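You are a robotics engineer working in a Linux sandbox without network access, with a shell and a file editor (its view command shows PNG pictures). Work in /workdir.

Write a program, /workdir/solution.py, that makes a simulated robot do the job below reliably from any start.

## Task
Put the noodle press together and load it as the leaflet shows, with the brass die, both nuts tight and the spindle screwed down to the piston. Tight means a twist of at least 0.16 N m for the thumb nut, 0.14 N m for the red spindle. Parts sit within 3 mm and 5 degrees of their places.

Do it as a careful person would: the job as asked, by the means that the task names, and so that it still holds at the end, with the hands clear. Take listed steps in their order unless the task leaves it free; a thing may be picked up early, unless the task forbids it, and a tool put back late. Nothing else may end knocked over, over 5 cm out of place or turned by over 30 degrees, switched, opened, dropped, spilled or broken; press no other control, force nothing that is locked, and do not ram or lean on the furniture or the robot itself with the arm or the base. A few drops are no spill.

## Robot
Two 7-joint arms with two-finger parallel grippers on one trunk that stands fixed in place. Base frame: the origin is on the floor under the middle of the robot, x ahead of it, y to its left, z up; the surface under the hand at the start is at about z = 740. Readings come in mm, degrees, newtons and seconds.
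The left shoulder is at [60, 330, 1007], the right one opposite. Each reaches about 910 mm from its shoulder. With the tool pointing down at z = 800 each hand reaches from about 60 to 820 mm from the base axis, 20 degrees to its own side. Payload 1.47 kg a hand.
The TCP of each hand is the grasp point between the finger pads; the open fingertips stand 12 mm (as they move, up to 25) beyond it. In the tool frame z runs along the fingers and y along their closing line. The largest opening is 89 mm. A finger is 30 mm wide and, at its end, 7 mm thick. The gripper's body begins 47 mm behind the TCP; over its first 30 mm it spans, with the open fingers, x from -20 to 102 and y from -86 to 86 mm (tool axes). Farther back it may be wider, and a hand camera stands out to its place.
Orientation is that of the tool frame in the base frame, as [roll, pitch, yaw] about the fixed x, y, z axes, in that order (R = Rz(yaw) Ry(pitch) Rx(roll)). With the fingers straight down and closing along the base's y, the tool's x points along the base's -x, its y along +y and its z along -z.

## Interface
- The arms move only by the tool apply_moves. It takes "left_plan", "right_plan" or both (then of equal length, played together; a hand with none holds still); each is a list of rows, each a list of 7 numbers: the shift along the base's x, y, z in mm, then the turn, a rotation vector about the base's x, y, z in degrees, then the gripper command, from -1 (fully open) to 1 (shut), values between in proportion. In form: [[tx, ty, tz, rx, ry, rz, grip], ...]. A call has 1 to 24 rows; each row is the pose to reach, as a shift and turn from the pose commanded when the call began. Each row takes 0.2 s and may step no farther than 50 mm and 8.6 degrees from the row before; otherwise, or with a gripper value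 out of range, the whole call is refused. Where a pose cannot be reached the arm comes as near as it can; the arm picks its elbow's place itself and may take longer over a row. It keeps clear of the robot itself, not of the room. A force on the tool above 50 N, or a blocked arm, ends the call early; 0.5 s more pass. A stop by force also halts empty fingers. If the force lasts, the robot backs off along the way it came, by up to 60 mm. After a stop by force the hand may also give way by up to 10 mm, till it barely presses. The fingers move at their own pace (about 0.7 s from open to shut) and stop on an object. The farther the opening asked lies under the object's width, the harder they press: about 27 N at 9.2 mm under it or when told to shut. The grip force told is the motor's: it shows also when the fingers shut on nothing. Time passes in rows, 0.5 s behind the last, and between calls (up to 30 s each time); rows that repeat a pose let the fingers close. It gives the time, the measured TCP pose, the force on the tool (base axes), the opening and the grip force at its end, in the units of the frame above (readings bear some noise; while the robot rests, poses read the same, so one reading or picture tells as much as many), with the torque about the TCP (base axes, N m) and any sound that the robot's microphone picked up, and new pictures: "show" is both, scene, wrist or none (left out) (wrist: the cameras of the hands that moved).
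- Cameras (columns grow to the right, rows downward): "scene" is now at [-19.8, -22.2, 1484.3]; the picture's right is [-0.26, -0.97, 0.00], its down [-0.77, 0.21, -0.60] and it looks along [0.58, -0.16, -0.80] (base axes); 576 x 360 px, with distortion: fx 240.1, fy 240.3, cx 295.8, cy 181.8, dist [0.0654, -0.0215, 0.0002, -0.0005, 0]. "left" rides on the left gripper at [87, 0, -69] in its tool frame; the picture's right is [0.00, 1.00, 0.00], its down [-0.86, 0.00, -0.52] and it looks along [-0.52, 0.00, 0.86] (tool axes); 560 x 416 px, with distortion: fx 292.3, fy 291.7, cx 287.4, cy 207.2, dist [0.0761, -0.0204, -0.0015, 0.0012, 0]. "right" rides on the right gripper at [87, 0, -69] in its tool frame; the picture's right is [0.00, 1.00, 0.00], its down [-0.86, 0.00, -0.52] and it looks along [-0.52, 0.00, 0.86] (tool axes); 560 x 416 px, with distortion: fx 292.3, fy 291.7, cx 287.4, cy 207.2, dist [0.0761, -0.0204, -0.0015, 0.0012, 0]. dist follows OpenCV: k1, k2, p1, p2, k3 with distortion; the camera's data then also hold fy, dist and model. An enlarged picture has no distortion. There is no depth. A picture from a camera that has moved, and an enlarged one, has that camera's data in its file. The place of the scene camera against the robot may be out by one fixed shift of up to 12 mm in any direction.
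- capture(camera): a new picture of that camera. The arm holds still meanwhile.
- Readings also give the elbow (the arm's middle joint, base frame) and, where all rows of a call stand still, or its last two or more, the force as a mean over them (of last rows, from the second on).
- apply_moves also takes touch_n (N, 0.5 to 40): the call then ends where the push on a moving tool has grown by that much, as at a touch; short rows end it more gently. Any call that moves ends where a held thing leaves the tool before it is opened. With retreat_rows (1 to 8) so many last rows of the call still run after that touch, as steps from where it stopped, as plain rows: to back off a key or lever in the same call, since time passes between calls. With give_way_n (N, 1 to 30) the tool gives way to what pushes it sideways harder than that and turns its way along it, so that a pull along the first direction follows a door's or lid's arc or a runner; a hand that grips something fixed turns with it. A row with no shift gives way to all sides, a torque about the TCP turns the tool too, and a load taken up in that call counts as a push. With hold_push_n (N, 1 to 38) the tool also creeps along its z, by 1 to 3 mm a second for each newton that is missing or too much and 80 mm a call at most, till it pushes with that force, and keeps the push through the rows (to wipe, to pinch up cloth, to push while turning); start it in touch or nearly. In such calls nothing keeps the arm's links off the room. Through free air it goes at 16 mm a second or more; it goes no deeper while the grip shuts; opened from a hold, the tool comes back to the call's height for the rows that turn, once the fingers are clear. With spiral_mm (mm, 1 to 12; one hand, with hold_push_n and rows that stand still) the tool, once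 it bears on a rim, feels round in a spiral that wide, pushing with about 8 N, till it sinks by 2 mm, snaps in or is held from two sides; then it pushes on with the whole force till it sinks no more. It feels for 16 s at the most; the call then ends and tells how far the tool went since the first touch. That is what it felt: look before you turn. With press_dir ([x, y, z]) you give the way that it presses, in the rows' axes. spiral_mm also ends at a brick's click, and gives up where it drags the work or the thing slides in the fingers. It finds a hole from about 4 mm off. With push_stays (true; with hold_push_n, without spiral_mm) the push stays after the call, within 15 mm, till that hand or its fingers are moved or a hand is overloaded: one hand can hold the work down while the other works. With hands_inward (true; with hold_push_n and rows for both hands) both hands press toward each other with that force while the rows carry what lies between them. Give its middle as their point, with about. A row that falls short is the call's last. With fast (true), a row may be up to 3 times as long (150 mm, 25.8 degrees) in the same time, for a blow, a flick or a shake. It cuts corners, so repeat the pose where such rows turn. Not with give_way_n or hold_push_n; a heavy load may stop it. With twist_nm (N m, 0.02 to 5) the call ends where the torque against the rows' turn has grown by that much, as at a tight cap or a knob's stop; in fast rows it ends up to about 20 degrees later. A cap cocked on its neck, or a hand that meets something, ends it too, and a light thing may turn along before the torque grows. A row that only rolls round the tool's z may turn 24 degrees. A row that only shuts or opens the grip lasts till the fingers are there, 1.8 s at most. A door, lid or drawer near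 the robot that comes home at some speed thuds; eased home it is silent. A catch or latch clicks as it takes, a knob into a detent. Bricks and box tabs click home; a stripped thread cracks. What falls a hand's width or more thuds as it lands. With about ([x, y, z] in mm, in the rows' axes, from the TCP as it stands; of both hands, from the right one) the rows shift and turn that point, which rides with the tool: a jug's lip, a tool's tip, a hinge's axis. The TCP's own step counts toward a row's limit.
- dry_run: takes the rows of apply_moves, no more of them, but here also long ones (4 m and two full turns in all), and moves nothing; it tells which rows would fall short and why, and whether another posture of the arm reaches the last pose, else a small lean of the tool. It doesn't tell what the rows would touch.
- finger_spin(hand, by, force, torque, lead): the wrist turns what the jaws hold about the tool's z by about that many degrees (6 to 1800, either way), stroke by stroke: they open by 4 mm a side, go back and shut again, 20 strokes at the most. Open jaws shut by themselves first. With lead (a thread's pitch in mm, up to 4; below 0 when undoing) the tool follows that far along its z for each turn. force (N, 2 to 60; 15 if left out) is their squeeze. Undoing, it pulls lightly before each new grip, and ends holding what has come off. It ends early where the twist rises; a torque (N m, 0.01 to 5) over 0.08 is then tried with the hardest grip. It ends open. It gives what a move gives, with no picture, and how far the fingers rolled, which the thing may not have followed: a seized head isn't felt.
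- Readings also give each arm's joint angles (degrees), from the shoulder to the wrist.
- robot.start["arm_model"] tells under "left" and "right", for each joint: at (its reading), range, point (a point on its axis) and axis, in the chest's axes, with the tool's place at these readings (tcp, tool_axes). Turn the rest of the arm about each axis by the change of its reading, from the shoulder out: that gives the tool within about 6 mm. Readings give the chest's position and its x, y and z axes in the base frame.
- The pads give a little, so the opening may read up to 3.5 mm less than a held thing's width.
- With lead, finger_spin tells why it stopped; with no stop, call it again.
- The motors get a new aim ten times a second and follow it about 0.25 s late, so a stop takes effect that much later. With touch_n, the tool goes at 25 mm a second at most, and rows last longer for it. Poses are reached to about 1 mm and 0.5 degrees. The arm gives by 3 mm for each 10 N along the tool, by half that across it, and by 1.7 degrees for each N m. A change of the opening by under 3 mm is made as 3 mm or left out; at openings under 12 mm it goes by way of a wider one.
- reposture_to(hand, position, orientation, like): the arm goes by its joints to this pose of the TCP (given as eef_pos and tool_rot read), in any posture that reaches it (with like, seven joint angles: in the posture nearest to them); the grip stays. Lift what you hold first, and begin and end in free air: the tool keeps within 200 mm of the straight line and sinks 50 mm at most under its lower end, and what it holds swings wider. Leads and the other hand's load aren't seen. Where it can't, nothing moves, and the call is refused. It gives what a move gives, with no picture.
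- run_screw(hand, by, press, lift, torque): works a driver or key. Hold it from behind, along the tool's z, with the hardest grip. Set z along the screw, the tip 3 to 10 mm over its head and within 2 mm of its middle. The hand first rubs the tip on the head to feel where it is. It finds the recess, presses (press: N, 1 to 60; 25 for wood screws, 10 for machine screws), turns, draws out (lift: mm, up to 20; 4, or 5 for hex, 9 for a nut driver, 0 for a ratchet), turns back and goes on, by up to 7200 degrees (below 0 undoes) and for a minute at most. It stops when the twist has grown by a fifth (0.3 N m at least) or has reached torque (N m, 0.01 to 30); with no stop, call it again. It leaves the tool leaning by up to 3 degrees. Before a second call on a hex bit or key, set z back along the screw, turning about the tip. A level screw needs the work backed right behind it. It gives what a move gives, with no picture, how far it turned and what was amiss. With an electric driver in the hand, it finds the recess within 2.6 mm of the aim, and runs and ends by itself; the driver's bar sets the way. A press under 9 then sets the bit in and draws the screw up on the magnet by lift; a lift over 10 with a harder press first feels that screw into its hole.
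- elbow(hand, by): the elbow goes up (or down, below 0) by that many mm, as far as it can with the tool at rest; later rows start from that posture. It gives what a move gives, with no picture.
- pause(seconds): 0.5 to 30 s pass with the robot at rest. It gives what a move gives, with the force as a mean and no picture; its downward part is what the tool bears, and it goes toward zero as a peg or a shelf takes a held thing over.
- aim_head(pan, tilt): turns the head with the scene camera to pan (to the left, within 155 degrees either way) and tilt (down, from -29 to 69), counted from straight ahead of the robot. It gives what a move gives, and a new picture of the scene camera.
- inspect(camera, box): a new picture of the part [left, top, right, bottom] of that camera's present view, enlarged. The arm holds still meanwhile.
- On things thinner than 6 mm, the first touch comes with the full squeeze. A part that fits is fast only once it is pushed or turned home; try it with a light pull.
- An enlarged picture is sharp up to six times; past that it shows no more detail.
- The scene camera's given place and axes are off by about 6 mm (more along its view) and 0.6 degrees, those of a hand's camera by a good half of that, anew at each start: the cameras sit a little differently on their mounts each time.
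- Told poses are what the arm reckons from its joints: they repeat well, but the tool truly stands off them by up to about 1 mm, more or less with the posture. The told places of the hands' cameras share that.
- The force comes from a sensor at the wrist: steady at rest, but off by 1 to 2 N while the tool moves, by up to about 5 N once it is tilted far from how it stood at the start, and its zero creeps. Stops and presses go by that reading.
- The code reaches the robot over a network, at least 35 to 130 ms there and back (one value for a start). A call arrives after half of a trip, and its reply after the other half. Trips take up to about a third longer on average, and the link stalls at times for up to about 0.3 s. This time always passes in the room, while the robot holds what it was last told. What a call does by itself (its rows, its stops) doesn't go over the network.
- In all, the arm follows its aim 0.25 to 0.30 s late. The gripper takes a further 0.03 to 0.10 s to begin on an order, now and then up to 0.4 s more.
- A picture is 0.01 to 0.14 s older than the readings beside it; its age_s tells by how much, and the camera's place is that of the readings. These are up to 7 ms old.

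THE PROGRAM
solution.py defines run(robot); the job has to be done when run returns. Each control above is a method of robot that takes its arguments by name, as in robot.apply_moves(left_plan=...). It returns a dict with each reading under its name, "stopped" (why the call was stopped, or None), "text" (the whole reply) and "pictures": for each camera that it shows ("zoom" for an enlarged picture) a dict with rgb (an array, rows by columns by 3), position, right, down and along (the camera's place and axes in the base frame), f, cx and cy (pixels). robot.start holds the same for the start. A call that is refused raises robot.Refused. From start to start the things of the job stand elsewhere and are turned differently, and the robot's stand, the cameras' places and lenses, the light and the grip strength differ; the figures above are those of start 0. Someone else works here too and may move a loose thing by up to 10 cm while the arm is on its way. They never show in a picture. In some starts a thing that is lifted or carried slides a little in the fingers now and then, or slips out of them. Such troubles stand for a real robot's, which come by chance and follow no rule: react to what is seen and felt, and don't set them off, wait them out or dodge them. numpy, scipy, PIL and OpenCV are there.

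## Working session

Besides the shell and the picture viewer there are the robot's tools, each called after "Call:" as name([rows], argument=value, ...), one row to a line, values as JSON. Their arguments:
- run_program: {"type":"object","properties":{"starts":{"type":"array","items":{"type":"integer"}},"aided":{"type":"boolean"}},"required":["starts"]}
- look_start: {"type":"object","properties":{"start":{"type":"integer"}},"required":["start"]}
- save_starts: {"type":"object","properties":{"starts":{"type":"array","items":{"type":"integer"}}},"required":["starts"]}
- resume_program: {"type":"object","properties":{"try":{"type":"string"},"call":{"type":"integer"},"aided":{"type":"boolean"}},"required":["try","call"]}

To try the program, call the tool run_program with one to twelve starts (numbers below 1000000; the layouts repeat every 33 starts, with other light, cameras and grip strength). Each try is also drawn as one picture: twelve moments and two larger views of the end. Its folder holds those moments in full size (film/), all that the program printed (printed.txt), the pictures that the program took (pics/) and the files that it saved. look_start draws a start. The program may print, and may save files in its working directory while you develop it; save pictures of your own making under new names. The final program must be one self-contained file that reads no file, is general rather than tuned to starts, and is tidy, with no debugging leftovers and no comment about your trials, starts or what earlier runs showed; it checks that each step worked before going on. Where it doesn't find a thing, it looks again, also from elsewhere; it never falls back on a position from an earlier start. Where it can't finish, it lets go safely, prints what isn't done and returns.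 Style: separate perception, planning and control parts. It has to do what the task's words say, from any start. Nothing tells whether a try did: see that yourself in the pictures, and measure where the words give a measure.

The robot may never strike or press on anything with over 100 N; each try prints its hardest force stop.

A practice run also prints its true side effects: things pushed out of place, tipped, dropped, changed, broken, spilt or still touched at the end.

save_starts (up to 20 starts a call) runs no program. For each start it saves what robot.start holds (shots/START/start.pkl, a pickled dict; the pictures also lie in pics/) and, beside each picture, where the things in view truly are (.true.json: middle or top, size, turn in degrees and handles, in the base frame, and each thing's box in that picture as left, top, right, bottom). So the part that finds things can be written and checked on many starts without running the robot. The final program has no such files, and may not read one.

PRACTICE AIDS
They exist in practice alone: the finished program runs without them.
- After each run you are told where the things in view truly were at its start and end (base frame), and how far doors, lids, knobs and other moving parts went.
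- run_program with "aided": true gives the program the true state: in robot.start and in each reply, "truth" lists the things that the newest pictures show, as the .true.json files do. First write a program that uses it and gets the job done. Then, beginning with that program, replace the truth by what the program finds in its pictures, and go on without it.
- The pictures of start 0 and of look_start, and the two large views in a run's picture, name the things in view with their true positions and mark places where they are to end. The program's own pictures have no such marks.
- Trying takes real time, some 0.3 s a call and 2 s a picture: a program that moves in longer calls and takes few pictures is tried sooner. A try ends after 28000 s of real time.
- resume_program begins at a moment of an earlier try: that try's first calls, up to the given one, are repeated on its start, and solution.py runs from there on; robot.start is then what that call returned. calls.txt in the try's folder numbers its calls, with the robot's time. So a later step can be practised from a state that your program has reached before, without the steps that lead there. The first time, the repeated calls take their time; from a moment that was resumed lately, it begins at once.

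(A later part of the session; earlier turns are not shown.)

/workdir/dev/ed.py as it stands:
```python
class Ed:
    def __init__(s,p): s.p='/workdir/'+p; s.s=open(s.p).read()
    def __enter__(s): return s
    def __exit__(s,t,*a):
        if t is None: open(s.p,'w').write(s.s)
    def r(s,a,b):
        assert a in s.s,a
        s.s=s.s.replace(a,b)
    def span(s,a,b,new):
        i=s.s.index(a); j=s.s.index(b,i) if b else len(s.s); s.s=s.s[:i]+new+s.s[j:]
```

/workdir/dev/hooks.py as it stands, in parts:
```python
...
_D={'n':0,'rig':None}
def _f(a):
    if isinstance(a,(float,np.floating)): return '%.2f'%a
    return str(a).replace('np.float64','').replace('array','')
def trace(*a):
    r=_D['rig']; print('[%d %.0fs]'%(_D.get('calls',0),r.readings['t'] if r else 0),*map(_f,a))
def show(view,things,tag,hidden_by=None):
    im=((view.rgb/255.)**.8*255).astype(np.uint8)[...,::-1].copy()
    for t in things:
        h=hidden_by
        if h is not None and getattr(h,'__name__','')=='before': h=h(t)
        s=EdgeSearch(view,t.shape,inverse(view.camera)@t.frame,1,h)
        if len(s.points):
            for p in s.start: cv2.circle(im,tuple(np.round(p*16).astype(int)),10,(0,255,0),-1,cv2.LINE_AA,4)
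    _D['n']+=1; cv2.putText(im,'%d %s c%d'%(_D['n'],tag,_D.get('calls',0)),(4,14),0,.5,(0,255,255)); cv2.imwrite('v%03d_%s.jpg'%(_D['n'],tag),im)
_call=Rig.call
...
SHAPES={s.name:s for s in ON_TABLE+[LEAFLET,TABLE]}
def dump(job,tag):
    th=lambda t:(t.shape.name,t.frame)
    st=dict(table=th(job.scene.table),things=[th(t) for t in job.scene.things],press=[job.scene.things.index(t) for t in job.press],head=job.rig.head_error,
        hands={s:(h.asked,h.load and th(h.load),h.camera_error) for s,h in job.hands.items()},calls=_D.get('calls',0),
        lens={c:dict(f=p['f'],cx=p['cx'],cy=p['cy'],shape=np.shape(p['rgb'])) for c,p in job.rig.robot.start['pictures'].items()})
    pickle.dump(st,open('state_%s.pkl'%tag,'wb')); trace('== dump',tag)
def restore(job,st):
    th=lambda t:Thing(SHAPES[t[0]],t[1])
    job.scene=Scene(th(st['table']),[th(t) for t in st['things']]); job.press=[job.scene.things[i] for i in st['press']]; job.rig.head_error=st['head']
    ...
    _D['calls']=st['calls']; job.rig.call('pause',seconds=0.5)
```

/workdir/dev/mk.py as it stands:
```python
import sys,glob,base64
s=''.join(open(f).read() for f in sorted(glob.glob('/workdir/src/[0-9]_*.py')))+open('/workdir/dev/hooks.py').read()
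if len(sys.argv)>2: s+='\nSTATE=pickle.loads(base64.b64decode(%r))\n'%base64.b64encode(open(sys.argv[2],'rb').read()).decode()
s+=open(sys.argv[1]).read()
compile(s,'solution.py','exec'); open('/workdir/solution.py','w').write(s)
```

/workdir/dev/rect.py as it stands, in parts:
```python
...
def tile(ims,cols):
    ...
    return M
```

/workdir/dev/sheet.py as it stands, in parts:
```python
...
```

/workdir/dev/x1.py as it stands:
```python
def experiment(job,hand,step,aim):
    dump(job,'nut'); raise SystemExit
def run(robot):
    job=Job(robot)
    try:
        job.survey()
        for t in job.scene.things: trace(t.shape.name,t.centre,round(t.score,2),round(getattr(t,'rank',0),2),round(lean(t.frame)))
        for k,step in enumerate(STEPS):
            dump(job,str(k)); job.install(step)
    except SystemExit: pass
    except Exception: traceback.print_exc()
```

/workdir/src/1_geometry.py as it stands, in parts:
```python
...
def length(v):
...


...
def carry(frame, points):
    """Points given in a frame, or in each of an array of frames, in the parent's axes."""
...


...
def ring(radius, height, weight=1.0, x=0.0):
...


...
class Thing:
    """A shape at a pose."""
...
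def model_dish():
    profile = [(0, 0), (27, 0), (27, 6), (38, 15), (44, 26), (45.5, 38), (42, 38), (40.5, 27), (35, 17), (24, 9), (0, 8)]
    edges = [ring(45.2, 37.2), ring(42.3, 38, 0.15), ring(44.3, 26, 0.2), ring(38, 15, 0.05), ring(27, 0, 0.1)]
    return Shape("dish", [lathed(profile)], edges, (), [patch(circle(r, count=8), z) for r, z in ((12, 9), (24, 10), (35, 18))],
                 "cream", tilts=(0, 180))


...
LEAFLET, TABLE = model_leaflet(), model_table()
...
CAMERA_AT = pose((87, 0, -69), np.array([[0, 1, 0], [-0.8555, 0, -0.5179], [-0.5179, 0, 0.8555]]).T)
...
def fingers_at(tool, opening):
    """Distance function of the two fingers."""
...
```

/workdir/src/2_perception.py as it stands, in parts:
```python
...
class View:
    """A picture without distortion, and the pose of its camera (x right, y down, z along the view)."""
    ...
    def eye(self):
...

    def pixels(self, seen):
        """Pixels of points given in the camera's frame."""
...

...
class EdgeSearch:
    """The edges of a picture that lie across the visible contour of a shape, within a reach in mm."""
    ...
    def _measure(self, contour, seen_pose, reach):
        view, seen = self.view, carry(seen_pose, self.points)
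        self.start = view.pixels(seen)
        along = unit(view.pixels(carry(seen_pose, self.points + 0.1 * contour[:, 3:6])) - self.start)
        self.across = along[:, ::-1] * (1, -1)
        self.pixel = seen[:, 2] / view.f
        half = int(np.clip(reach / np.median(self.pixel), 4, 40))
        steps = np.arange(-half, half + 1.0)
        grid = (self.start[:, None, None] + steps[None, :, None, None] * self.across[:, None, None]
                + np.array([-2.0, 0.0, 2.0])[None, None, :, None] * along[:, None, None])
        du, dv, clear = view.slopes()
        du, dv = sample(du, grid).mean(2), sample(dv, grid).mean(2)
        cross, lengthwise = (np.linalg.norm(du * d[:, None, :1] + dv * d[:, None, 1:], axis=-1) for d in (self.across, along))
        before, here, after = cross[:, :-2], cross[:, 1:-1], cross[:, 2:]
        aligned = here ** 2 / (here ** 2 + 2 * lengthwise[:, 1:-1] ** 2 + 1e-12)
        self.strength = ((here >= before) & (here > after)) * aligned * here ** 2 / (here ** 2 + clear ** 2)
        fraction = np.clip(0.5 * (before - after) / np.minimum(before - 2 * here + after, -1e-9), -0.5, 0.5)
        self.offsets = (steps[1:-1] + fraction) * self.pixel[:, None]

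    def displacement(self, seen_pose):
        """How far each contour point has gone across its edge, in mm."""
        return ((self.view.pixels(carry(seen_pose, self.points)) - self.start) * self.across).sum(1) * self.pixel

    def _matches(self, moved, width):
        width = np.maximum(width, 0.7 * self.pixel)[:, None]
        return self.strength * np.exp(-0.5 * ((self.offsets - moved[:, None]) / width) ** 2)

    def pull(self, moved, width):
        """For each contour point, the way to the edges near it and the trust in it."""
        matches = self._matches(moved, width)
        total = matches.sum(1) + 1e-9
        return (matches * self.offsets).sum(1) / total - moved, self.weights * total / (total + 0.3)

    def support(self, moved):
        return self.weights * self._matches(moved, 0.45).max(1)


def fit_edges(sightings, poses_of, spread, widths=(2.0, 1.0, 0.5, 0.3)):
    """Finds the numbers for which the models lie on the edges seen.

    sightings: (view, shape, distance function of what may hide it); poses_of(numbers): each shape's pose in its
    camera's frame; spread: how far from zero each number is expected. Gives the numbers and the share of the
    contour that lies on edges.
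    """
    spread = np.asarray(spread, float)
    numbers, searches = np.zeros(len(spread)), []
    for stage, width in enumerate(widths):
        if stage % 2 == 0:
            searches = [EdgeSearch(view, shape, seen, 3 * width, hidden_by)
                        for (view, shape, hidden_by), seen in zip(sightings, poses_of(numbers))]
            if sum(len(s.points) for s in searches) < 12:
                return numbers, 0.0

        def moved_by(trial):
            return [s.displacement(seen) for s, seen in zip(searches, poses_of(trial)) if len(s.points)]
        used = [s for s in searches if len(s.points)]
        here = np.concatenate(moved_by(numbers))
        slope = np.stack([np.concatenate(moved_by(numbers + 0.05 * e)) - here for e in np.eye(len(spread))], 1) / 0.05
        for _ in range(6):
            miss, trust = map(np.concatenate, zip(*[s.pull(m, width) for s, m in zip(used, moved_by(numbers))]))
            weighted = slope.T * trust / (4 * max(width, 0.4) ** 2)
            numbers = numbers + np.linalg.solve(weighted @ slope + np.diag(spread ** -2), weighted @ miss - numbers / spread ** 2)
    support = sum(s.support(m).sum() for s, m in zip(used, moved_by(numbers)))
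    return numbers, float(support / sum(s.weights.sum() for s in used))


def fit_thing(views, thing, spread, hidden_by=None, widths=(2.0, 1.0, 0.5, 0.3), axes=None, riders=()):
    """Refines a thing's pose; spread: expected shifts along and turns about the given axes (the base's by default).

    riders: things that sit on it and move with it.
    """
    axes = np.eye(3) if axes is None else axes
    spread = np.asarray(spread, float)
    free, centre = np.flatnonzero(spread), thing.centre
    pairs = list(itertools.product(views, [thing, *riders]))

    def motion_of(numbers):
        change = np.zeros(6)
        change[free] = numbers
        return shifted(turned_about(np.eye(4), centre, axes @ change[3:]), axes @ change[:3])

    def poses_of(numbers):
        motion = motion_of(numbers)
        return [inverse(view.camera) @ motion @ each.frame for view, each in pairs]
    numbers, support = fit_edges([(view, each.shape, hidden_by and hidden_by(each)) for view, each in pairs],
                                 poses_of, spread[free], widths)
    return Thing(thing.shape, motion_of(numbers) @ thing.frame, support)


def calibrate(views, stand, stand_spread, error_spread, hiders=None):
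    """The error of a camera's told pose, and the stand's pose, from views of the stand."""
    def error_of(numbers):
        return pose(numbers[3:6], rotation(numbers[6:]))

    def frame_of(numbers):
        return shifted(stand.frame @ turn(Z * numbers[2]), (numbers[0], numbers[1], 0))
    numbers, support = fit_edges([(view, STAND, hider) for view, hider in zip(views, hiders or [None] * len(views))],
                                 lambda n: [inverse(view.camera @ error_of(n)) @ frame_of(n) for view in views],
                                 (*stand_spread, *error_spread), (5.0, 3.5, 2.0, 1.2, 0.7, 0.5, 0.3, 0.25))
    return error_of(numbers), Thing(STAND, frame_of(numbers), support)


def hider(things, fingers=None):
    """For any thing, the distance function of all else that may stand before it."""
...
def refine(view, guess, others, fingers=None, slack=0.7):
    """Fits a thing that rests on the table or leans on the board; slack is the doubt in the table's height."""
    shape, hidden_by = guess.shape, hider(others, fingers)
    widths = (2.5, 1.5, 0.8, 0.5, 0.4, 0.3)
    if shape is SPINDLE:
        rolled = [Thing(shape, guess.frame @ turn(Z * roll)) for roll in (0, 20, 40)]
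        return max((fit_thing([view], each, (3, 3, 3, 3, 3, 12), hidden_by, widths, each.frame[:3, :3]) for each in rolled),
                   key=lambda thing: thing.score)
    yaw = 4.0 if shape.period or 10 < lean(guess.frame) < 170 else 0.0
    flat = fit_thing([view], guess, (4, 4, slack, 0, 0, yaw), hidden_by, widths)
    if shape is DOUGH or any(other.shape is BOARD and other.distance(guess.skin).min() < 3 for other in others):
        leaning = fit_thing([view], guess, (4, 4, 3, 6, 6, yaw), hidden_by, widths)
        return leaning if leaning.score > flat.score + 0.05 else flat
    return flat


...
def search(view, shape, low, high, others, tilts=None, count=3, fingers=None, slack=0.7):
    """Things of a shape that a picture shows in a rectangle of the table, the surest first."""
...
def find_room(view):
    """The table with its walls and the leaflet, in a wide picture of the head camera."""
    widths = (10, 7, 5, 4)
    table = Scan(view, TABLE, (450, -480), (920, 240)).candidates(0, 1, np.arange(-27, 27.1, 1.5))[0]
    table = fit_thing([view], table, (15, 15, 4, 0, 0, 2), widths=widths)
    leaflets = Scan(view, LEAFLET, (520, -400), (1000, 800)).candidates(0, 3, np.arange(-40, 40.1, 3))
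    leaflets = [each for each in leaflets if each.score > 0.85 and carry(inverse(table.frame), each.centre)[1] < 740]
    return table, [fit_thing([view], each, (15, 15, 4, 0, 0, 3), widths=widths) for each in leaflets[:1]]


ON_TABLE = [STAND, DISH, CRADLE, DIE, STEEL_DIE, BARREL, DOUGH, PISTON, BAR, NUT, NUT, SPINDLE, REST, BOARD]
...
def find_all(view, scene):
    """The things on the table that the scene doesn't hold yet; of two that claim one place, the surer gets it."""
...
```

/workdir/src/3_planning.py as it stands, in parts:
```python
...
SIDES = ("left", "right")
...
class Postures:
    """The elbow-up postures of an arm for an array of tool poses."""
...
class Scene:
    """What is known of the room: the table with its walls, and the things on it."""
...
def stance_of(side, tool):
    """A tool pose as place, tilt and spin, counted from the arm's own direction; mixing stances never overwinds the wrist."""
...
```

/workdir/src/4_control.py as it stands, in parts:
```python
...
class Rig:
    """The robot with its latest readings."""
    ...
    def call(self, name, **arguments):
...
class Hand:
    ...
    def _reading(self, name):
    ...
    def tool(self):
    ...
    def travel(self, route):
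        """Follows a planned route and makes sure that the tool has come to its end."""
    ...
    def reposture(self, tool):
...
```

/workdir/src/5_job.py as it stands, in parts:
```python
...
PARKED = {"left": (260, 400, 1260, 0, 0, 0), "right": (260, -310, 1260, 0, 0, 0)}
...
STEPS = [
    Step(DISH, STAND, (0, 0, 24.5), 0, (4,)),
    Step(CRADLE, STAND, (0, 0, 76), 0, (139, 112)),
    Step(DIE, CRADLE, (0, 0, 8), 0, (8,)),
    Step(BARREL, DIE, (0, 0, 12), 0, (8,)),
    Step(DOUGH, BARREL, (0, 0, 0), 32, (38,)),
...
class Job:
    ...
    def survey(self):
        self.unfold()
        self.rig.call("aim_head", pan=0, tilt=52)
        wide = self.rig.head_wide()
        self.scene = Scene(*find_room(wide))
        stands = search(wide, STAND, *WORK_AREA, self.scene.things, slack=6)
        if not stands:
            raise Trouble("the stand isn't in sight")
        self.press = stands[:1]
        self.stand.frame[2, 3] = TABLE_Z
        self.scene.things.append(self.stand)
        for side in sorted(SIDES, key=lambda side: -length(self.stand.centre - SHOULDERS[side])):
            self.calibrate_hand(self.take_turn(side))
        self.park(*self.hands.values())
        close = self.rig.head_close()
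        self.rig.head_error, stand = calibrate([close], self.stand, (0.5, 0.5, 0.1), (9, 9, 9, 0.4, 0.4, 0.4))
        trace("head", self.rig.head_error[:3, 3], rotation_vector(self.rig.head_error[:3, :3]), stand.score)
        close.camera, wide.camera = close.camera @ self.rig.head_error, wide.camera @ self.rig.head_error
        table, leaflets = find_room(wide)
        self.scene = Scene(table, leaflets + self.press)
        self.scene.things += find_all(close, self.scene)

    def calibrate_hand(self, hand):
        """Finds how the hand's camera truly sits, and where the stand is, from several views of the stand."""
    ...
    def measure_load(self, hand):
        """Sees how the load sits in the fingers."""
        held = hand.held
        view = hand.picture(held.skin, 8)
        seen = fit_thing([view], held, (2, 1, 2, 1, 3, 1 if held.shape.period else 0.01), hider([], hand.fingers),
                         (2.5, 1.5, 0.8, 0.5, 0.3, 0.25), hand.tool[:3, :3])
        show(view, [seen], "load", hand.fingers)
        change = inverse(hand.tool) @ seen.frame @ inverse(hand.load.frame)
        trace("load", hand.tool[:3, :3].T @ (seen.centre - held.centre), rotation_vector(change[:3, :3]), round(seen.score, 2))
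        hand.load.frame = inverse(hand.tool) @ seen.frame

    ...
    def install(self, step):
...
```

```bash
cd /workdir && python3 - <<'E'
import sys; sys.path.insert(0,'dev')
from ed import Ed
with Ed('dev/hooks.py') as e:
    e.r("    if name=='reposture_to'","""    if _D.get('joints',1) and name in('apply_moves','reposture_to','elbow'):
        for s,h in self.hands.items():
            if s+'_plan' in k or k.get('hand')==s:
                P=Postures(s,h.tool); dv=h.joints-P.readings
                if np.abs(dv).max()>_D.get('joints',12): trace('   J',s[0],np.round(stance_of(s,h.tool)),'q',np.round(h.joints),'nat',np.round(P.readings),'elbow',np.round(h._reading('elbow')),np.round(P.elbow))
    if name=='reposture_to'""")
E
cat > dev/x2.py <<'E'
_D['joints']=0.001
def run(robot):
    job=Job(robot)
    try: job.survey()
    except Exception: traceback.print_exc()
E
python3 dev/mk.py dev/x2.py
```

```text
(no output)
```

Call:
run_program(starts=[2])

```text
start 2: the program ran to its end; ended at 45 s after 16 calls; force stops 0; side effects: none; picture: runs/012_start2/film.png
truly, at the start (base frame, mm): noodle press stand middle [438.0, 118.0, 847.0], turned -88.0 degrees; noodle dish middle [374.0, 312.0, 759.0], turned 36.0 degrees; wooden cradle middle [554.0, 432.0, 748.0], turned 163.0 degrees; brass die middle [339.0, 453.0, 750.0], turned 48.0 degrees; steel barrel middle [610.0, -70.0, 775.0], turned 127.0 degrees; rice dough middle [372.0, -166.0, 769.0], turned -141.0 degrees; piston middle [565.0, 114.0, 757.0], turned 43.0 degrees; cross bar middle [496.0, -150.0, 749.0], turned -85.0 degrees; thumb nut middle [331.0, 42.0, 748.0], turned 12.0 degrees; thumb nut middle [759.0, -64.0, 748.0], turned 71.0 degrees; red spindle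 middle [650.0, -250.0, 756.0], turned 62.0 degrees; dough board middle [387.0, -114.0, 742.0], turned -74.0 degrees; spindle rest middle [601.0, -165.0, 755.0], turned -86.0 degrees
truly, at the end (base frame, mm): noodle press stand middle [438.0, 118.0, 847.0], turned -88.0 degrees; noodle dish middle [374.0, 312.0, 759.0], turned 36.0 degrees; wooden cradle middle [554.0, 432.0, 748.0], turned 163.0 degrees; brass die middle [339.0, 453.0, 750.0], turned 48.0 degrees; steel barrel middle [610.0, -70.0, 775.0], turned 127.0 degrees; rice dough middle [372.0, -166.0, 769.0], turned -141.0 degrees; piston middle [565.0, 114.0, 757.0], turned 43.0 degrees; cross bar middle [496.0, -150.0, 749.0], turned -85.0 degrees; thumb nut middle [331.0, 42.0, 748.0], turned 12.0 degrees; thumb nut middle [759.0, -64.0, 748.0], turned 71.0 degrees; red spindle middle [650.0, -250.0, 756.0], turned 62.0 degrees
 -0. 124. -12.  73. -72.] elbow [   9. -366. 1298.] [  29. -379. 1299.]
[8 29s]    J r [328. 115. 972. -16. -10. 121.] q [  50.    4.   16.  115.  -22.   55. -103.] nat [  65.    4.    0.  115.  -21.   55. -104.] elbow [  94. -267. 1296.] [  90. -266. 1296.]
[10 32s]    J r [ 466.  131. 1011.   20.    1.   69.] q [ 35.  31.   9.  69.  15.  83. -77.] nat [ 41.  31.   0.  69.  20.  84. -80.] elbow [ 216. -210. 1231.] [ 208. -201. 1231.]
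[12 36s]    J r [516.  96. 997.  14.  -7. -17.] q [44. 25. -8. 81. 19. 69.  5.] nat [38. 25.  0. 81. 15. 69.  7.] elbow [ 189. -216. 1250.] [ 195. -224. 1250.]
[14 40s]    J r [ 500.   21. 1069.    1.   -0.  -98.] q [ 57.  19. -24.  78.   8.  85.  93.] nat [38. 18.  0. 78.  1. 85. 98.] elbow [ 154. -224. 1269.] [ 169. -244. 1271.]
[15 40s] calibrated right [ 1.8   2.37 -4.13] [ 0.01 -0.17 -0.07] 0.62 [437.28 117.69 740.  ] 91.74
[16 45s] STOP apply_moves stopped in row 12 (right hand): the arm was blocked (forearm on something outside); the commanded pose is now the measured one
[16 45s]    J r [ 322. -223. 1209.    0.   -0.  -26.] q [ 56. -33. -19. 104. -11. 107.  40.] nat [ 22. -30.  -0. 104.   0. 106.  26.] elbow [   7. -438. 1279.] [ -35. -368. 1287.]
Traceback (most recent call last):
  File "solution.py", line 1737, in run
    try: job.survey()
         ~~~~~~~~~~^^
  File "solution.py", line 1521, in survey
    self.calibrate_hand(self.take_turn(side))
                        ~~~~~~~~~~~~~~^^^^^^
  File "solution.py", line 1494, in take_turn
    self.park(self.hands[other_side(side)])
    ~~~~~~~~~^^^^^^^^^^^^^^^^^^^^^^^^^^^^^^
  File "solution.py", line 1490, in park
    self.go(hand, parked)
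    ~~~~~~~^^^^^^^^^^^^^^
  File "solution.py", line 1484, in go
    hand.travel(plan_route(self.scene, hand.side, hand.tool, tool, width, hand.load, other.balls))
    ~~~~~~~~~~~^^^^^^^^^^^^^^^^^^^^^^^^^^^^^^^^^^^^^^^^^^^^^^^^^^^^^^^^^^^^^^^^^^^^^^^^^^^^^^^^^^^
  File "solution.py", line 1381, in travel
    self.follow(poses_along(self.side, route, step, 7.5, eased=True), rest=1)
    ~~~~~~~~~~~^^^^^^^^^^^^^^^^^^^^^^^^^^^^^^^^^^^^^^^^^^^^^^^^^^^^^^^^^^^^^^
  File "solution.py", line 1364, in follow
    if self.play(rows, **guards):
       ~~~~~~~~~^^^^^^^^^^^^^^^^
  File "solution.py", line 1355, in play
    raise Trouble(f"the {self.side} arm stopped: {stop}")
<run_path>.Trouble: the right arm stopped: stopped in row 12 (right hand): the arm was blocked (forearm on something outside); the commanded pose is now the measured one
```

```bash
cd /workdir && cat > dev/x2.py <<'E'
_D['joints']=0.001
def run(robot):
    rig=Rig(robot); rig.call('pause',seconds=.5); h=rig.hands['right']
    def st(): trace(h.tool[:3,3],h.joints,h._reading('elbow'),Postures('right',h.tool).elbow)
    st()
    r=rig.call('elbow',hand='right',by=40); print(r['text'][:300]); st()
    r=rig.call('elbow',hand='right',by=40); print(r['text'][:300]); st()
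    h.reposture(h.tool); st()
    h.travel([stance_of('right',h.tool),np.array([440,-300,1230,0,0,0.])]); st()
    h.reposture(h.tool); st()
    h.travel([stance_of('right',h.tool),np.array([440,0,1030,0,0,100.])]); st()
    r=rig.call('elbow',hand='right',by=40); print(r['text'][:300]); st()
    h.reposture(h.tool); st()
E
python3 dev/mk.py dev/x2.py
```

```text
(no output)
```

Call:
resume_program(try="012_start2", call=15)

```text
start 2: the program ran to its end; ended at 57 s after 10 calls; force stops 0; side effects: none; picture: runs/013_start2/film.png
truly, at the start (base frame, mm): noodle press stand middle [438.0, 118.0, 847.0], turned -88.0 degrees; noodle dish middle [374.0, 312.0, 759.0], turned 36.0 degrees; wooden cradle middle [554.0, 432.0, 748.0], turned 163.0 degrees; brass die middle [339.0, 453.0, 750.0], turned 48.0 degrees; steel barrel middle [610.0, -70.0, 775.0], turned 127.0 degrees; rice dough middle [372.0, -166.0, 769.0], turned -141.0 degrees; piston middle [565.0, 114.0, 757.0], turned 43.0 degrees; cross bar middle [496.0, -150.0, 749.0], turned -85.0 degrees; thumb nut middle [331.0, 42.0, 748.0], turned 12.0 degrees; thumb nut middle [759.0, -64.0, 748.0], turned 71.0 degrees; red spindle middle [650.0, -250.0, 756.0], turned 62.0 degrees; dough board middle [387.0, -114.0, 742.0], turned -74.0 degrees; spindle rest middle [601.0, -165.0, 755.0], turned -86.0 degrees
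truly, at the end (base frame, mm): noodle press stand middle [438.0, 118.0, 847.0], turned -88.0 degrees; noodle dish middle [374.0, 312.0, 759.0], turned 36.0 degrees; wooden cradle middle [554.0, 432.0, 748.0], turned 163.0 degrees; brass die middle [339.0, 453.0, 750.0], turned 48.0 degrees; steel barrel middle [610.0, -70.0, 775.0], turned 127.0 degrees; rice dough middle [372.0, -166.0, 769.0], turned -141.0 degrees; piston middle [565.0, 114.0, 757.0], turned 43.0 degrees; cross bar middle [496.0, -150.0, 749.0], turned -85.0 degrees; thumb nut middle [331.0, 42.0, 748.0], turned 12.0 degrees; thumb nut middle [759.0, -64.0, 748.0], turned 71.0 degrees; red spindle middle [650.0, -250.0, 756.0], turned 62.0 degrees; dough board middle [387.0, -114.0, 742.0], turned -74.0 degrees; spindle rest middle [601.0, -165.0, 755.0], turned -86.0 degrees
.  -98.] q [38. 17.  1. 78.  0. 84. 98.] nat [38. 17.  0. 78.  0. 84. 98.] elbow [ 169. -245. 1271.] [ 168. -244. 1271.]
[4 45s] REPOSTURE right [38.24 17.52  0.   77.9   0.7  84.49 98.07]
[4 45s] [ 500.5   20.8 1068.7] [37.9 17.4  0.6 78.   0.3 84.4 98.3] [ 169.2 -245.  1271.1] [ 168.32 -244.36 1270.7 ]
[5 48s]    J r [ 440. -301. 1230.   -0.   -0.    0.] q [ 22. -11. -14.  84.  -3. 107.   2.] nat [  5. -10.  -0.  84.  -0. 107.  -0.] elbow [  60. -343. 1304.] [  59. -330. 1305.]
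[5 48s] [ 440.  -300.6 1229.9] [ 21.5 -10.7 -13.8  83.8  -3.  106.7   2.4] [  60.  -342.9 1304.2] [  59.11 -330.07 1304.67]
[6 49s]    J r [ 440. -300. 1230.   -0.   -0.    0.] q [  6. -10.  -1.  84.  -0. 107.   0.] nat [  5. -10.  -0.  84.  -0. 107.  -0.] elbow [  59. -331. 1305.] [  59. -330. 1305.]
[6 49s] REPOSTURE right [  4.64 -10.33  -0.    83.71  -0.31 106.62  -0.15]
[6 49s] [ 439.9 -300.3 1230.3] [  5.7 -10.3  -0.8  83.7  -0.5 106.7   0.1] [  59.  -331.1 1305.1] [  59.27 -330.06 1304.67]
[7 54s]    J r [ 440.   -0. 1030.    0.    0.  100.] q [ 28.   5.  13. 101.  -1.  74. -99.] nat [  41.    5.    0.  101.    0.   75. -100.] elbow [ 122. -283. 1294.] [ 118. -279. 1294.]
[8 55s]    J r [ 440.   -0. 1030.    0.    0.  100.] q [ 28.   5.  13. 101.  -1.  74. -99.] nat [  41.    5.    0.  101.    0.   75. -100.] elbow [ 121. -283. 1295.] [ 118. -280. 1295.]
[8 55s] [ 439.9   -0.2 1030. ] [ 28.5   4.9  13.1 100.8  -1.1  74.5 -99.3] [ 120.9 -283.  1295. ] [ 118.07 -279.65 1294.57]
[9 56s]    J r [ 440.   -0. 1030.    0.    0.  100.] q [ 28.   5.  13. 101.  -1.  74. -99.] nat [  41.    5.    0.  101.    0.   75. -100.] elbow [ 121. -283. 1295.] [ 118. -280. 1295.]
t: 56.0
left_eef_pos: [259.7, 400.2, 1260.2]
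left_tool_rot: [-179.9, -0.2, 19.4]
left_ft_force: [-0.2, 0.0, 0.2]
left_torque: [-0.01, -0.03, 0.0]
left_grip_width: 88.9
left_gripper_force: 0.0
left_joint angles: [-3.6, -36.4, -6.7, 97.3, -4.7, 118.7, 8.2]
left_elbow: [-71.9, 327.9, 1274.0]
right_eef_
[9 56s] [ 440.    -0.2 1029.9] [ 28.5   4.9  13.1 100.8  -1.1  74.5 -99.3] [ 120.9 -283.  1295. ] [ 118.14 -279.61 1294.55]
[10 57s]    J r [ 440.   -0. 1030.    0.    0.  100.] q [  40.    5.    1.  101.   -0.   74. -100.] nat [  41.    5.    0.  101.    0.   75. -100.] elbow [ 118. -280. 1295.] [ 118. -280. 1295.]
[10 57s] REPOSTURE right [  40.92    4.82    0.    100.79    0.08   74.51 -100.2 ]
[10 57s] [ 440.    -0.3 1030.1] [  39.7    4.8    1.3  100.8   -0.1   74.5 -100.1] [ 118. -280. 1295.] [ 118.09 -279.67 1294.57]
```

```bash
cd /workdir && python3 - <<'E'
import sys; sys.path.insert(0,'dev')
from ed import Ed
with Ed('src/4_control.py') as e:
    e.r("np.abs(self.joints - Postures(self.side, end).readings).max() > 40","np.abs(self.joints - Postures(self.side, end).readings).max() > 18")
with Ed('src/5_job.py') as e:
    e.r('PARKED = {"left": (260, 400, 1260, 0, 0, 0), "right": (260, -310, 1260, 0, 0, 0)}','PARKED = {"left": (430, 400, 1230, 0, 0, 0), "right": (430, -300, 1230, 0, 0, 0)}')
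    e.r("""            above = np.array([here[0], here[1], max(here[2], 1130), *here[3:]])
            inside = np.array([400, PARKED[hand.side][1] * 0.8, 1170, 0, 0, 0])
            hand.travel([here, above, inside, np.array(PARKED[hand.side], float)])""","""            above = np.array([here[0], max(here[1], PARKED["right"][1]), max(here[2], 1130), *here[3:]])
            hand.travel([here, above, np.array(PARKED[hand.side], float)])""")
with Ed('dev/hooks.py') as e:
    e.r("_D.get('joints',12)","_D.get('joints',30)")
    e.r("    if name=='reposture_to': trace('REPOSTURE',k['hand'],np.array(k['like']))\n","")
E
python3 dev/mk.py dev/x1.py
```

```text
(no output)
```

Call:
run_program(starts=[2])

```text
start 2: the program ran to its end; ended at 194 s after 117 calls; force stops 0; side effects: press bowl is still touched; picture: runs/014_start2/film.png
truly, at the start (base frame, mm): noodle press stand middle [438.0, 118.0, 847.0], turned -88.0 degrees; noodle dish middle [374.0, 312.0, 759.0], turned 36.0 degrees; wooden cradle middle [554.0, 432.0, 748.0], turned 163.0 degrees; brass die middle [339.0, 453.0, 750.0], turned 48.0 degrees; steel barrel middle [610.0, -70.0, 775.0], turned 127.0 degrees; rice dough middle [372.0, -166.0, 769.0], turned -141.0 degrees; piston middle [565.0, 114.0, 757.0], turned 43.0 degrees; cross bar middle [496.0, -150.0, 749.0], turned -85.0 degrees; thumb nut middle [331.0, 42.0, 748.0], turned 12.0 degrees; thumb nut middle [759.0, -64.0, 748.0], turned 71.0 degrees; red spindle middle [650.0, -250.0, 756.0], turned 62.0 degrees; dough board middle [387.0, -114.0, 742.0], turned -74.0 degrees; spindle rest middle [601.0, -165.0, 755.0], turned -86.0 degrees
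truly, at the end (base frame, mm): noodle press stand middle [438.0, 118.0, 847.0], turned -88.0 degrees; noodle dish middle [439.0, 119.0, 784.0], turned -7.0 degrees; wooden cradle middle [554.0, 432.0, 748.0], turned 163.0 degrees; brass die middle [339.0, 453.0, 750.0], turned 48.0 degrees; steel barrel middle [610.0, -70.0, 775.0], turned 127.0 degrees; rice dough middle [372.0, -166.0, 769.0], turned -141.0 degrees; piston middle [565.0, 114.0, 757.0], turned 43.0 degrees; cross bar middle [496.0, -150.0, 749.0], turned -85.0 degrees; thumb nut middle [331.0, 42.0, 748.0], turned 12.0 degrees; thumb nut middle [759.0, -64.0, 748.0], turned 71.0 degrees; red spindle middle [650.0, -250.0, 756.0], turned 62.0 degrees; dough board middle [387.0, -114.0, 742.0], turned -74.0 degrees; spindle rest middle [601.0, -165.0, 755.0], turned -86.0 degrees; noodle press leaflet middle [793.0, 372.0, 873.0], turned -87.0 degrees; slotted steel die middle [362.0, 554.0, 750.0], turned -86.0 degrees
] 0.52
[50 117s] press [ 0.01  0.1  -0.15] 0.01 0.61
[55 123s] lower True left 4.93 push [0.  0.2 0.6] xy [0.1 0.1]
[57 125s] lower True left 4.83 push [0.2 0.  0.8] xy [0.2 0.1]
[59 128s] lower True left 4.73 push [-0.5  0.2  1. ] xy [0.  0.2]
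[61 130s] lower True left 4.73 push [-0.1  0.3  1.5] xy [0.1 0.2]
[63 132s] lower True left 4.53 push [0.  0.4 1.2] xy [0.3 0.2]
[65 135s] lower True left 4.53 push [-0.1  0.1  1.3] xy [0.2 0.2]
[67 137s] lower True left 4.43 push [-0.1  0.3  1.4] xy [0.3 0.2]
[69 139s] lower True left 4.53 push [-0.2  0.1  1.2] xy [0.2 0.3]
[71 142s] lower True left 4.43 push [-0.1  0.4  1.4] xy [0.2 0.3]
[73 144s] lower True left 4.43 push [-0.2  0.2  1.4] xy [0.3 0.3]
[75 146s] lower True left 4.43 push [0.  0.  1.2] xy [0.2 0.4]
[77 149s] lower True left 4.43 push [-0.3  0.2  1.5] xy [0.2 0.3]
[79 151s] lower True left 4.33 push [-0.4  0.4  1.6] xy [0.3 0.3]
[83 155s] lower True left 4.63 push [-0.5  0.1  1.3] xy [ 1.3 -0.3]
[85 158s] lower True left 4.63 push [-0.2  0.2  1. ] xy [ 1.3 -0.3]
[87 160s] lower True left 4.63 push [-0.4  0.1  1.2] xy [ 1.3 -0.3]
[89 162s] lower True left 4.53 push [-0.3  0.1  1.4] xy [ 1.4 -0.3]
[91 165s] lower True left 4.53 push [-0.6  0.1  1.4] xy [ 1.4 -0.3]
[93 167s] lower True left 4.53 push [-0.4 -0.1  1.5] xy [ 1.4 -0.3]
[95 169s] lower True left 4.53 push [-0.5  0.   1.5] xy [ 1.4 -0.3]
[97 172s] lower True left 4.53 push [-0.6  0.   1.6] xy [ 1.4 -0.3]
[101 176s] lower True left 4.53 push [-0.3  0.1  1.3] xy [0.6 0.7]
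[103 178s] lower True left 4.53 push [-0.6  0.2  1.4] xy [0.6 0.7]
[105 180s] lower True left 4.53 push [-0.4  0.2  1.3] xy [0.6 0.7]
[107 183s] lower True left 4.43 push [-0.4  0.3  1.4] xy [0.7 0.7]
[109 185s] lower True left 4.43 push [-0.5  0.3  1.5] xy [0.7 0.7]
[111 187s] lower True left 4.43 push [-0.4  0.2  1.4] xy [0.7 0.7]
[113 190s] lower True left 4.43 push [-0.5  0.4  1.3] xy [0.7 0.7]
[115 192s] lower True left 4.43 push [-0.6  0.1  1.5] xy [0.7 0.7]
[117 194s] lower True left 4.43 push [-0.6  0.3  1.5] xy [0.7 0.7]
Traceback (most recent call last):
  File "solution.py", line 1740, in run
    dump(job,str(k)); job.install(step)
                      ~~~~~~~~~~~^^^^^^
  File "solution.py", line 1668, in install
    left = hand.lower(aim(0)[2, 3], step.narrows)
  File "solution.py", line 1440, in lower
    raise Trouble(f"the {self.load.shape.name} doesn't go in; it stays {left:.0f} mm too high")
<run_path>.Trouble: the dish doesn't go in; it stays 4 mm too high
```

```bash
cd /workdir && head -32 runs/014_start2/printed.txt; python3 dev/sheet.py 014
```

```text
[17 40s] calibrated right [ 2.97  3.   -4.35] [ 0.1  -0.37  0.25] 0.61 [437.49 117.54 740.  ] 91.35
[18 44s]    J r [ 430. -300. 1231.   -0.    0.    0.] q [ 39. -14. -27.  85.  -7. 107.   6.] nat [  5. -12.  -0.  85.  -0. 107.   0.] elbow [  55. -364. 1303.] [  50. -331. 1305.]
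[27 65s]    J l [ 342.   40.  967.   25.   10. -128.] q [  28.   -2.   30.  120.  -22.   78. -108.] nat [  58.   -2.    0.  119.  -23.   79. -108.] elbow [  80.  290. 1301.] [  84.  292. 1301.]
[29 66s] calibrated left [-2.16  0.21 -1.16] [ 0.18 -0.08 -0.17] 0.59 [438.39 118.15 740.  ] 91.95
[39 77s] head [-1.61  3.12 -0.7 ] [-0.29 -0.23 -0.51] 0.69
[39 77s] leaflet [699.27 365.95 875.6 ] 0.61 0 0
[39 77s] stand [438.39 118.15 847.5 ] 0.57 1.61 0
[39 77s] dish [375.54 313.59 755.63] 0.68 2.07 0
[39 77s] spindle rest [ 603.7  -164.93  753.38] 0.77 2.04 0
[39 77s] cradle [554.99 434.49 744.19] 0.75 1.99 0
[39 77s] piston [566.15 114.59 754.93] 0.72 1.96 0
[39 77s] dough board [ 388.7  -114.28  741.04] 0.83 1.95 0
[39 77s] brass die [337.7  452.96 750.42] 0.63 1.93 0
[39 77s] cross bar [ 497.72 -149.63  748.7 ] 0.76 1.80 0
[39 77s] thumb nut [332.39  41.76 748.12] 0.59 1.75 0
[39 77s] dough [ 373.97 -166.2   768.02] 0.81 1.74 8
[39 77s] steel die [360.29 552.92 751.09] 0.59 1.72 0
[39 77s] thumb nut [759.01 -62.64 747.87] 0.55 1.55 0
[39 77s] barrel [612.21 -69.33 773.35] 0.55 1.52 0
[39 77s] == dump 0
[39 77s] direct 1.86 left (0, 0, 0)
[41 100s] look dish [(([-0.71, -0.62,  3.29]), 0.78, 2.13, 0.76, 0.0)]
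[45 106s] closed dish 6.80 27.6 force [0.5 0.9 0.6]
[49 117s] load [-1.53 -0.81  0.89] [0.3  0.98 0.  ] 0.52
[50 117s] press [ 0.01  0.1  -0.15] 0.01 0.61
[55 123s] lower True left 4.93 push [0.  0.2 0.6] xy [0.1 0.1]
[57 125s] lower True left 4.83 push [0.2 0.  0.8] xy [0.2 0.1]
[59 128s] lower True left 4.73 push [-0.5  0.2  1. ] xy [0.  0.2]
[61 130s] lower True left 4.73 push [-0.1  0.3  1.5] xy [0.1 0.2]
[63 132s] lower True left 4.53 push [0.  0.4 1.2] xy [0.3 0.2]
[65 135s] lower True left 4.53 push [-0.1  0.1  1.3] xy [0.2 0.2]
[67 137s] lower True left 4.43 push [-0.1  0.3  1.4] xy [0.3 0.2]
3
```

View /tmp/a.png

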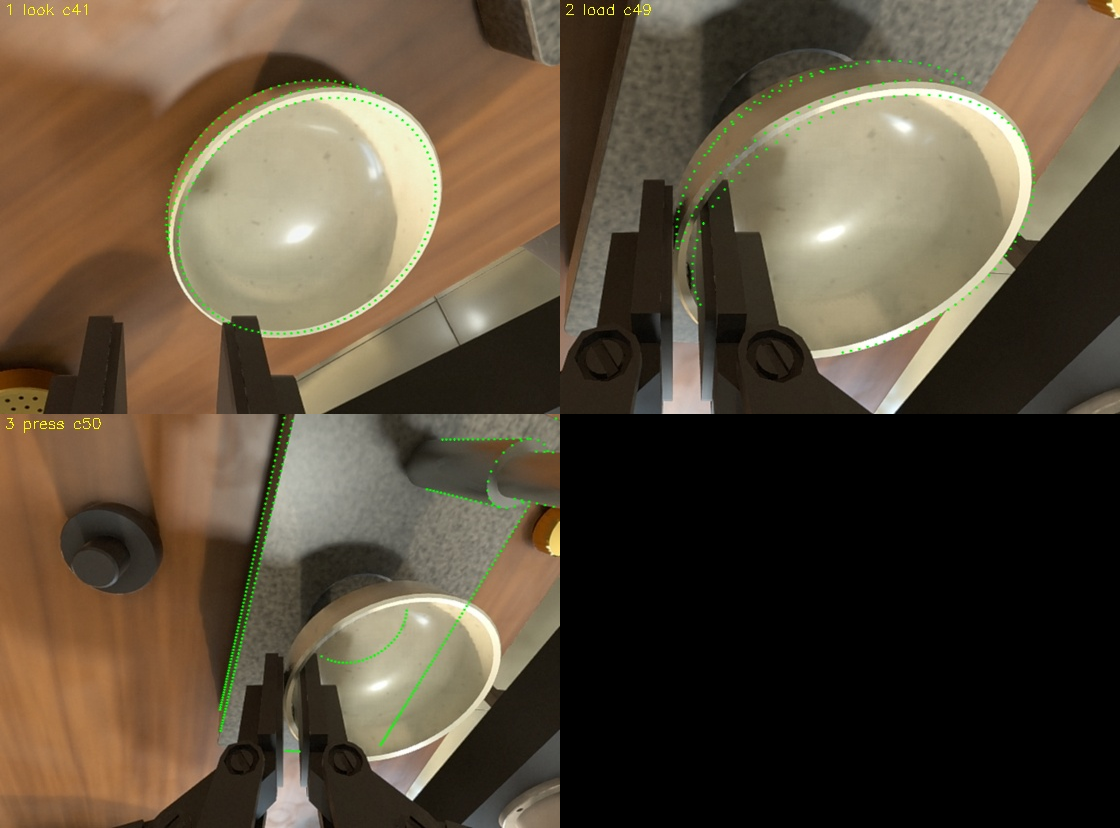

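```bash
cd /workdir && df -h . | tail -1 && python3 - <<'E'
import sys; sys.path.insert(0,'dev')
from ed import Ed
with Ed('src/2_perception.py') as e:
    e.r("np.clip(reach / np.median(self.pixel), 4, 40)","np.clip(reach / np.median(self.pixel), 7, 90)")
    e.span("        self.strength = ((here","def fit_thing",'''        strength = ((here >= before) & (here > after)) * aligned * here ** 2 / (here ** 2 + clear ** 2)
        fraction = np.clip(0.5 * (before - after) / np.minimum(before - 2 * here + after, -1e-9), -0.5, 0.5)
        strongest = np.argsort(-strength, axis=1)[:, :12]
        self.strength = np.take_along_axis(strength, strongest, 1)
        self.offsets = np.take_along_axis((steps[1:-1] + fraction) * self.pixel[:, None], strongest, 1)

    def displacement(self, seen_pose):
        """How far each contour point has gone across its edge, in mm."""
        return ((self.view.pixels(carry(seen_pose, self.points)) - self.start) * self.across).sum(1) * self.pixel


class Evidence:
    """The edges near the contours of some shapes, and how those contours move with the numbers that are sought."""

    def __init__(self, sightings, poses_of, numbers, spread, reach):
        self.origin, self.spread = numbers, spread
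        searches = [EdgeSearch(view, shape, seen, reach, hidden_by) for (view, shape, hidden_by), seen in zip(sightings, poses_of(numbers))]
        self.enough = sum(len(search.points) for search in searches) >= 12
        if self.enough:
            self.slope = np.stack([np.concatenate([search.displacement(seen) for search, seen in zip(searches, poses_of(numbers + nudge))
                                                   if len(search.points)]) for nudge in 0.05 * np.eye(len(numbers))], 1) / 0.05
            self.strength, self.offsets, self.pixel, self.weights = (
                np.concatenate([getattr(search, name) for search in searches if len(search.points)]).astype(np.float32)
                for name in ("strength", "offsets", "pixel", "weights"))

    def _matches(self, trials, width):
        ways = self.offsets - ((trials - self.origin) @ self.slope.T).astype(np.float32)[..., None]
        squares = np.minimum((ways / np.maximum(np.float32(width), 0.7 * self.pixel)[:, None]) ** 2, 50)
        return ways, self.strength * np.exp(-0.5 * squares)

    def settle(self, trials, widths):
        """Lets rows of numbers slide to where the contours lie on edges, looking less and less far."""
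        for width in np.repeat(widths, 4):
            ways, matches = self._matches(trials, width)
            total = matches.sum(-1) + 1e-9
            weighted = self.slope.T * (self.weights * total / (total + 0.3))[:, None] / (4 * max(width, 0.4) ** 2)
            pull = weighted @ ((matches * ways).sum(-1) / total)[..., None] - (trials / self.spread ** 2)[..., None]
            trials = trials + np.linalg.solve(weighted @ self.slope + np.diag(self.spread ** -2), pull)[..., 0]
        return trials

    def support(self, trials, width=0.45):
        """The share of the contours that lies on edges."""
        return self._matches(trials, width)[1].max(-1) @ self.weights / self.weights.sum()


def fit_edges(sightings, poses_of, spread, reach=7.0, fine=0.3, starts=60):
    """Finds the numbers for which the models lie on the edges seen, and the share of their contours that then does.

    sightings: (view, shape, distance function of what may hide it); poses_of(numbers): each shape's pose in its
    camera's frame; spread: how far from zero each number is expected; reach: how far a contour may be off, in mm.
    """
    spread = np.asarray(spread, float)
    zero = np.zeros(len(spread))
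    rough = Evidence(sightings, poses_of, zero, spread, reach)
    if not rough.enough:
        return zero, 0.0

    def doubt(numbers):
        return 0.004 * ((numbers / spread) ** 2).sum(-1)
    trials = np.random.default_rng(0).normal(size=(starts, len(spread))) * spread * np.linspace(0, 1.4, starts)[:, None]
    trials[::3] = rough.settle(trials[::3], (reach / 3, reach / 5))
    trials = rough.settle(trials, (reach / 8, reach / 14))
    merits, results = rough.support(trials, max(reach / 14, 0.45)) - doubt(trials), [(zero, 0.0)]
    least = merits.max() - 0.08
    while merits.max() > least and len(results) < 4:
        numbers = trials[merits.argmax()]
        merits[np.abs((trials - numbers) @ rough.slope.T).mean(1) < reach / 14] = -1
        for widths in np.geomspace(max(reach / 8, fine), fine, 4).reshape(2, 2):
            near = Evidence(sightings, poses_of, numbers, spread, 3 * widths[0])
            numbers = near.settle(numbers[None], widths)[0] if near.enough else numbers
        results.append((numbers, float(near.support(numbers)) if near.enough else 0.0))
    return max(results, key=lambda result: result[1] - doubt(result[0]))


''')
    e.r("hidden_by=None, widths=(2.0, 1.0, 0.5, 0.3), axes=None, riders=()):","hidden_by=None, axes=None, riders=(), **effort):")
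    e.r("poses_of, spread[free], widths)","poses_of, spread[free], **effort)")
    e.r("(*stand_spread, *error_spread), (5.0, 3.5, 2.0, 1.2, 0.7, 0.5, 0.3, 0.25))","(*stand_spread, *error_spread), 15.0, 0.25)")
    e.r("    widths = (2.5, 1.5, 0.8, 0.5, 0.4, 0.3)\n","")
    e.r("hidden_by, widths, each.frame","hidden_by, each.frame")
    e.r("hidden_by, widths)","hidden_by)")
    e.r("    widths = (10, 7, 5, 4)\n","")
    e.r("widths=widths","reach=30.0, fine=4.0")
with Ed('src/5_job.py') as e:
    e.r("""hider([], hand.fingers),
                         (2.5, 1.5, 0.8, 0.5, 0.3, 0.25), hand.tool[:3, :3])""","hider([], hand.fingers), hand.tool[:3, :3])")
with Ed('src/1_geometry.py') as e:
    e.r("ring(42.3, 38, 0.15), ring(44.3, 26, 0.2), ring(38, 15, 0.05), ring(27, 0, 0.1)]","ring(42.3, 38, 0.7), ring(44.3, 26, 0.1), ring(38, 15, 0.05), ring(27, 0, 0.1)]")
with Ed('dev/hooks.py') as e:
    e.r("def dump(job,tag):\n","def state(job):\n")
    e.r("    pickle.dump(st,open('state_%s.pkl'%tag,'wb')); trace('== dump',tag)\n","""    return st
def dump(job,tag):
    pickle.dump(state(job),open('state_%s.pkl'%tag,'wb')); trace('== dump',tag)
_init=Job.__init__
def _init2(self,robot): _init(self,robot); _D['job']=self
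Job.__init__=_init2
""")
    e.r("    _D['n']+=1; cv2","""    if _D.get('job') and _D['job'].scene:
        j=_D['job']; pickle.dump(dict(state(j),png=cv2.imencode('.png',view.rgb)[1],cam=(view.camera,view.f,*view.centre),shown=[(t.shape.name,t.frame) for t in things],tools={s:(h.tool,h.opening) for s,h in j.hands.items()}),open('v%03d_%s.pkl'%(_D['n']+1,tag),'wb'))
    _D['n']+=1; cv2""")
with Ed('src/5_job.py') as e:
    e.r("        self.scene.things += find_all(close, self.scene)\n","        self.scene.things += find_all(close, self.scene)\n        show(close, self.scene.things, 'head')\n")
E
cat >> dev/load.py <<'E'
SHAPES={s.name:s for s in ON_TABLE+[LEAFLET,TABLE]}
class Shot:
    def __init__(s,run,n):
        f=glob.glob('/workdir/runs/%s*/v%03d_*.pkl'%(run,n))[0]; d=s.d=pickle.load(open(f,'rb')); th=lambda t:t and Thing(SHAPES[t[0]],t[1])
        s.view=View(cv2.imdecode(d['png'],1),*d['cam']); s.things=[th(t) for t in d['things']]; s.press=[s.things[i] for i in d['press']]; s.scene=Scene(th(d['table']),s.things)
        s.shown=[th(t) for t in d['shown']]; s.side=min(SIDES,key=lambda k:length((d['tools'][k][0]@CAMERA_AT)[:3,3]-s.view.eye))
        s.tool,s.opening=d['tools'][s.side]; s.fingers=fingers_at(s.tool,s.opening); s.load=th(d['hands'][s.side][1]); s.held=s.load and Thing(s.load.shape,s.tool@s.load.frame)
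def save(ims,cols=2): cv2.imwrite('/tmp/a.png',tile(ims,cols))
E
cat > dev/x3.py <<'E'
def experiment(job,hand,step,aim):
    dump(job,'nut'); raise SystemExit
def run(robot):
    job=Job(robot); restore(job,STATE)
    try:
        for k in range(len(job.press)-1,len(STEPS)):
            dump(job,str(k)); job.install(STEPS[k])
    except SystemExit: pass
    except Exception: traceback.print_exc()
E
python3 dev/mk.py dev/x1.py
```

```text
/dev/vda        252G  1.8G   80G   3% /
```

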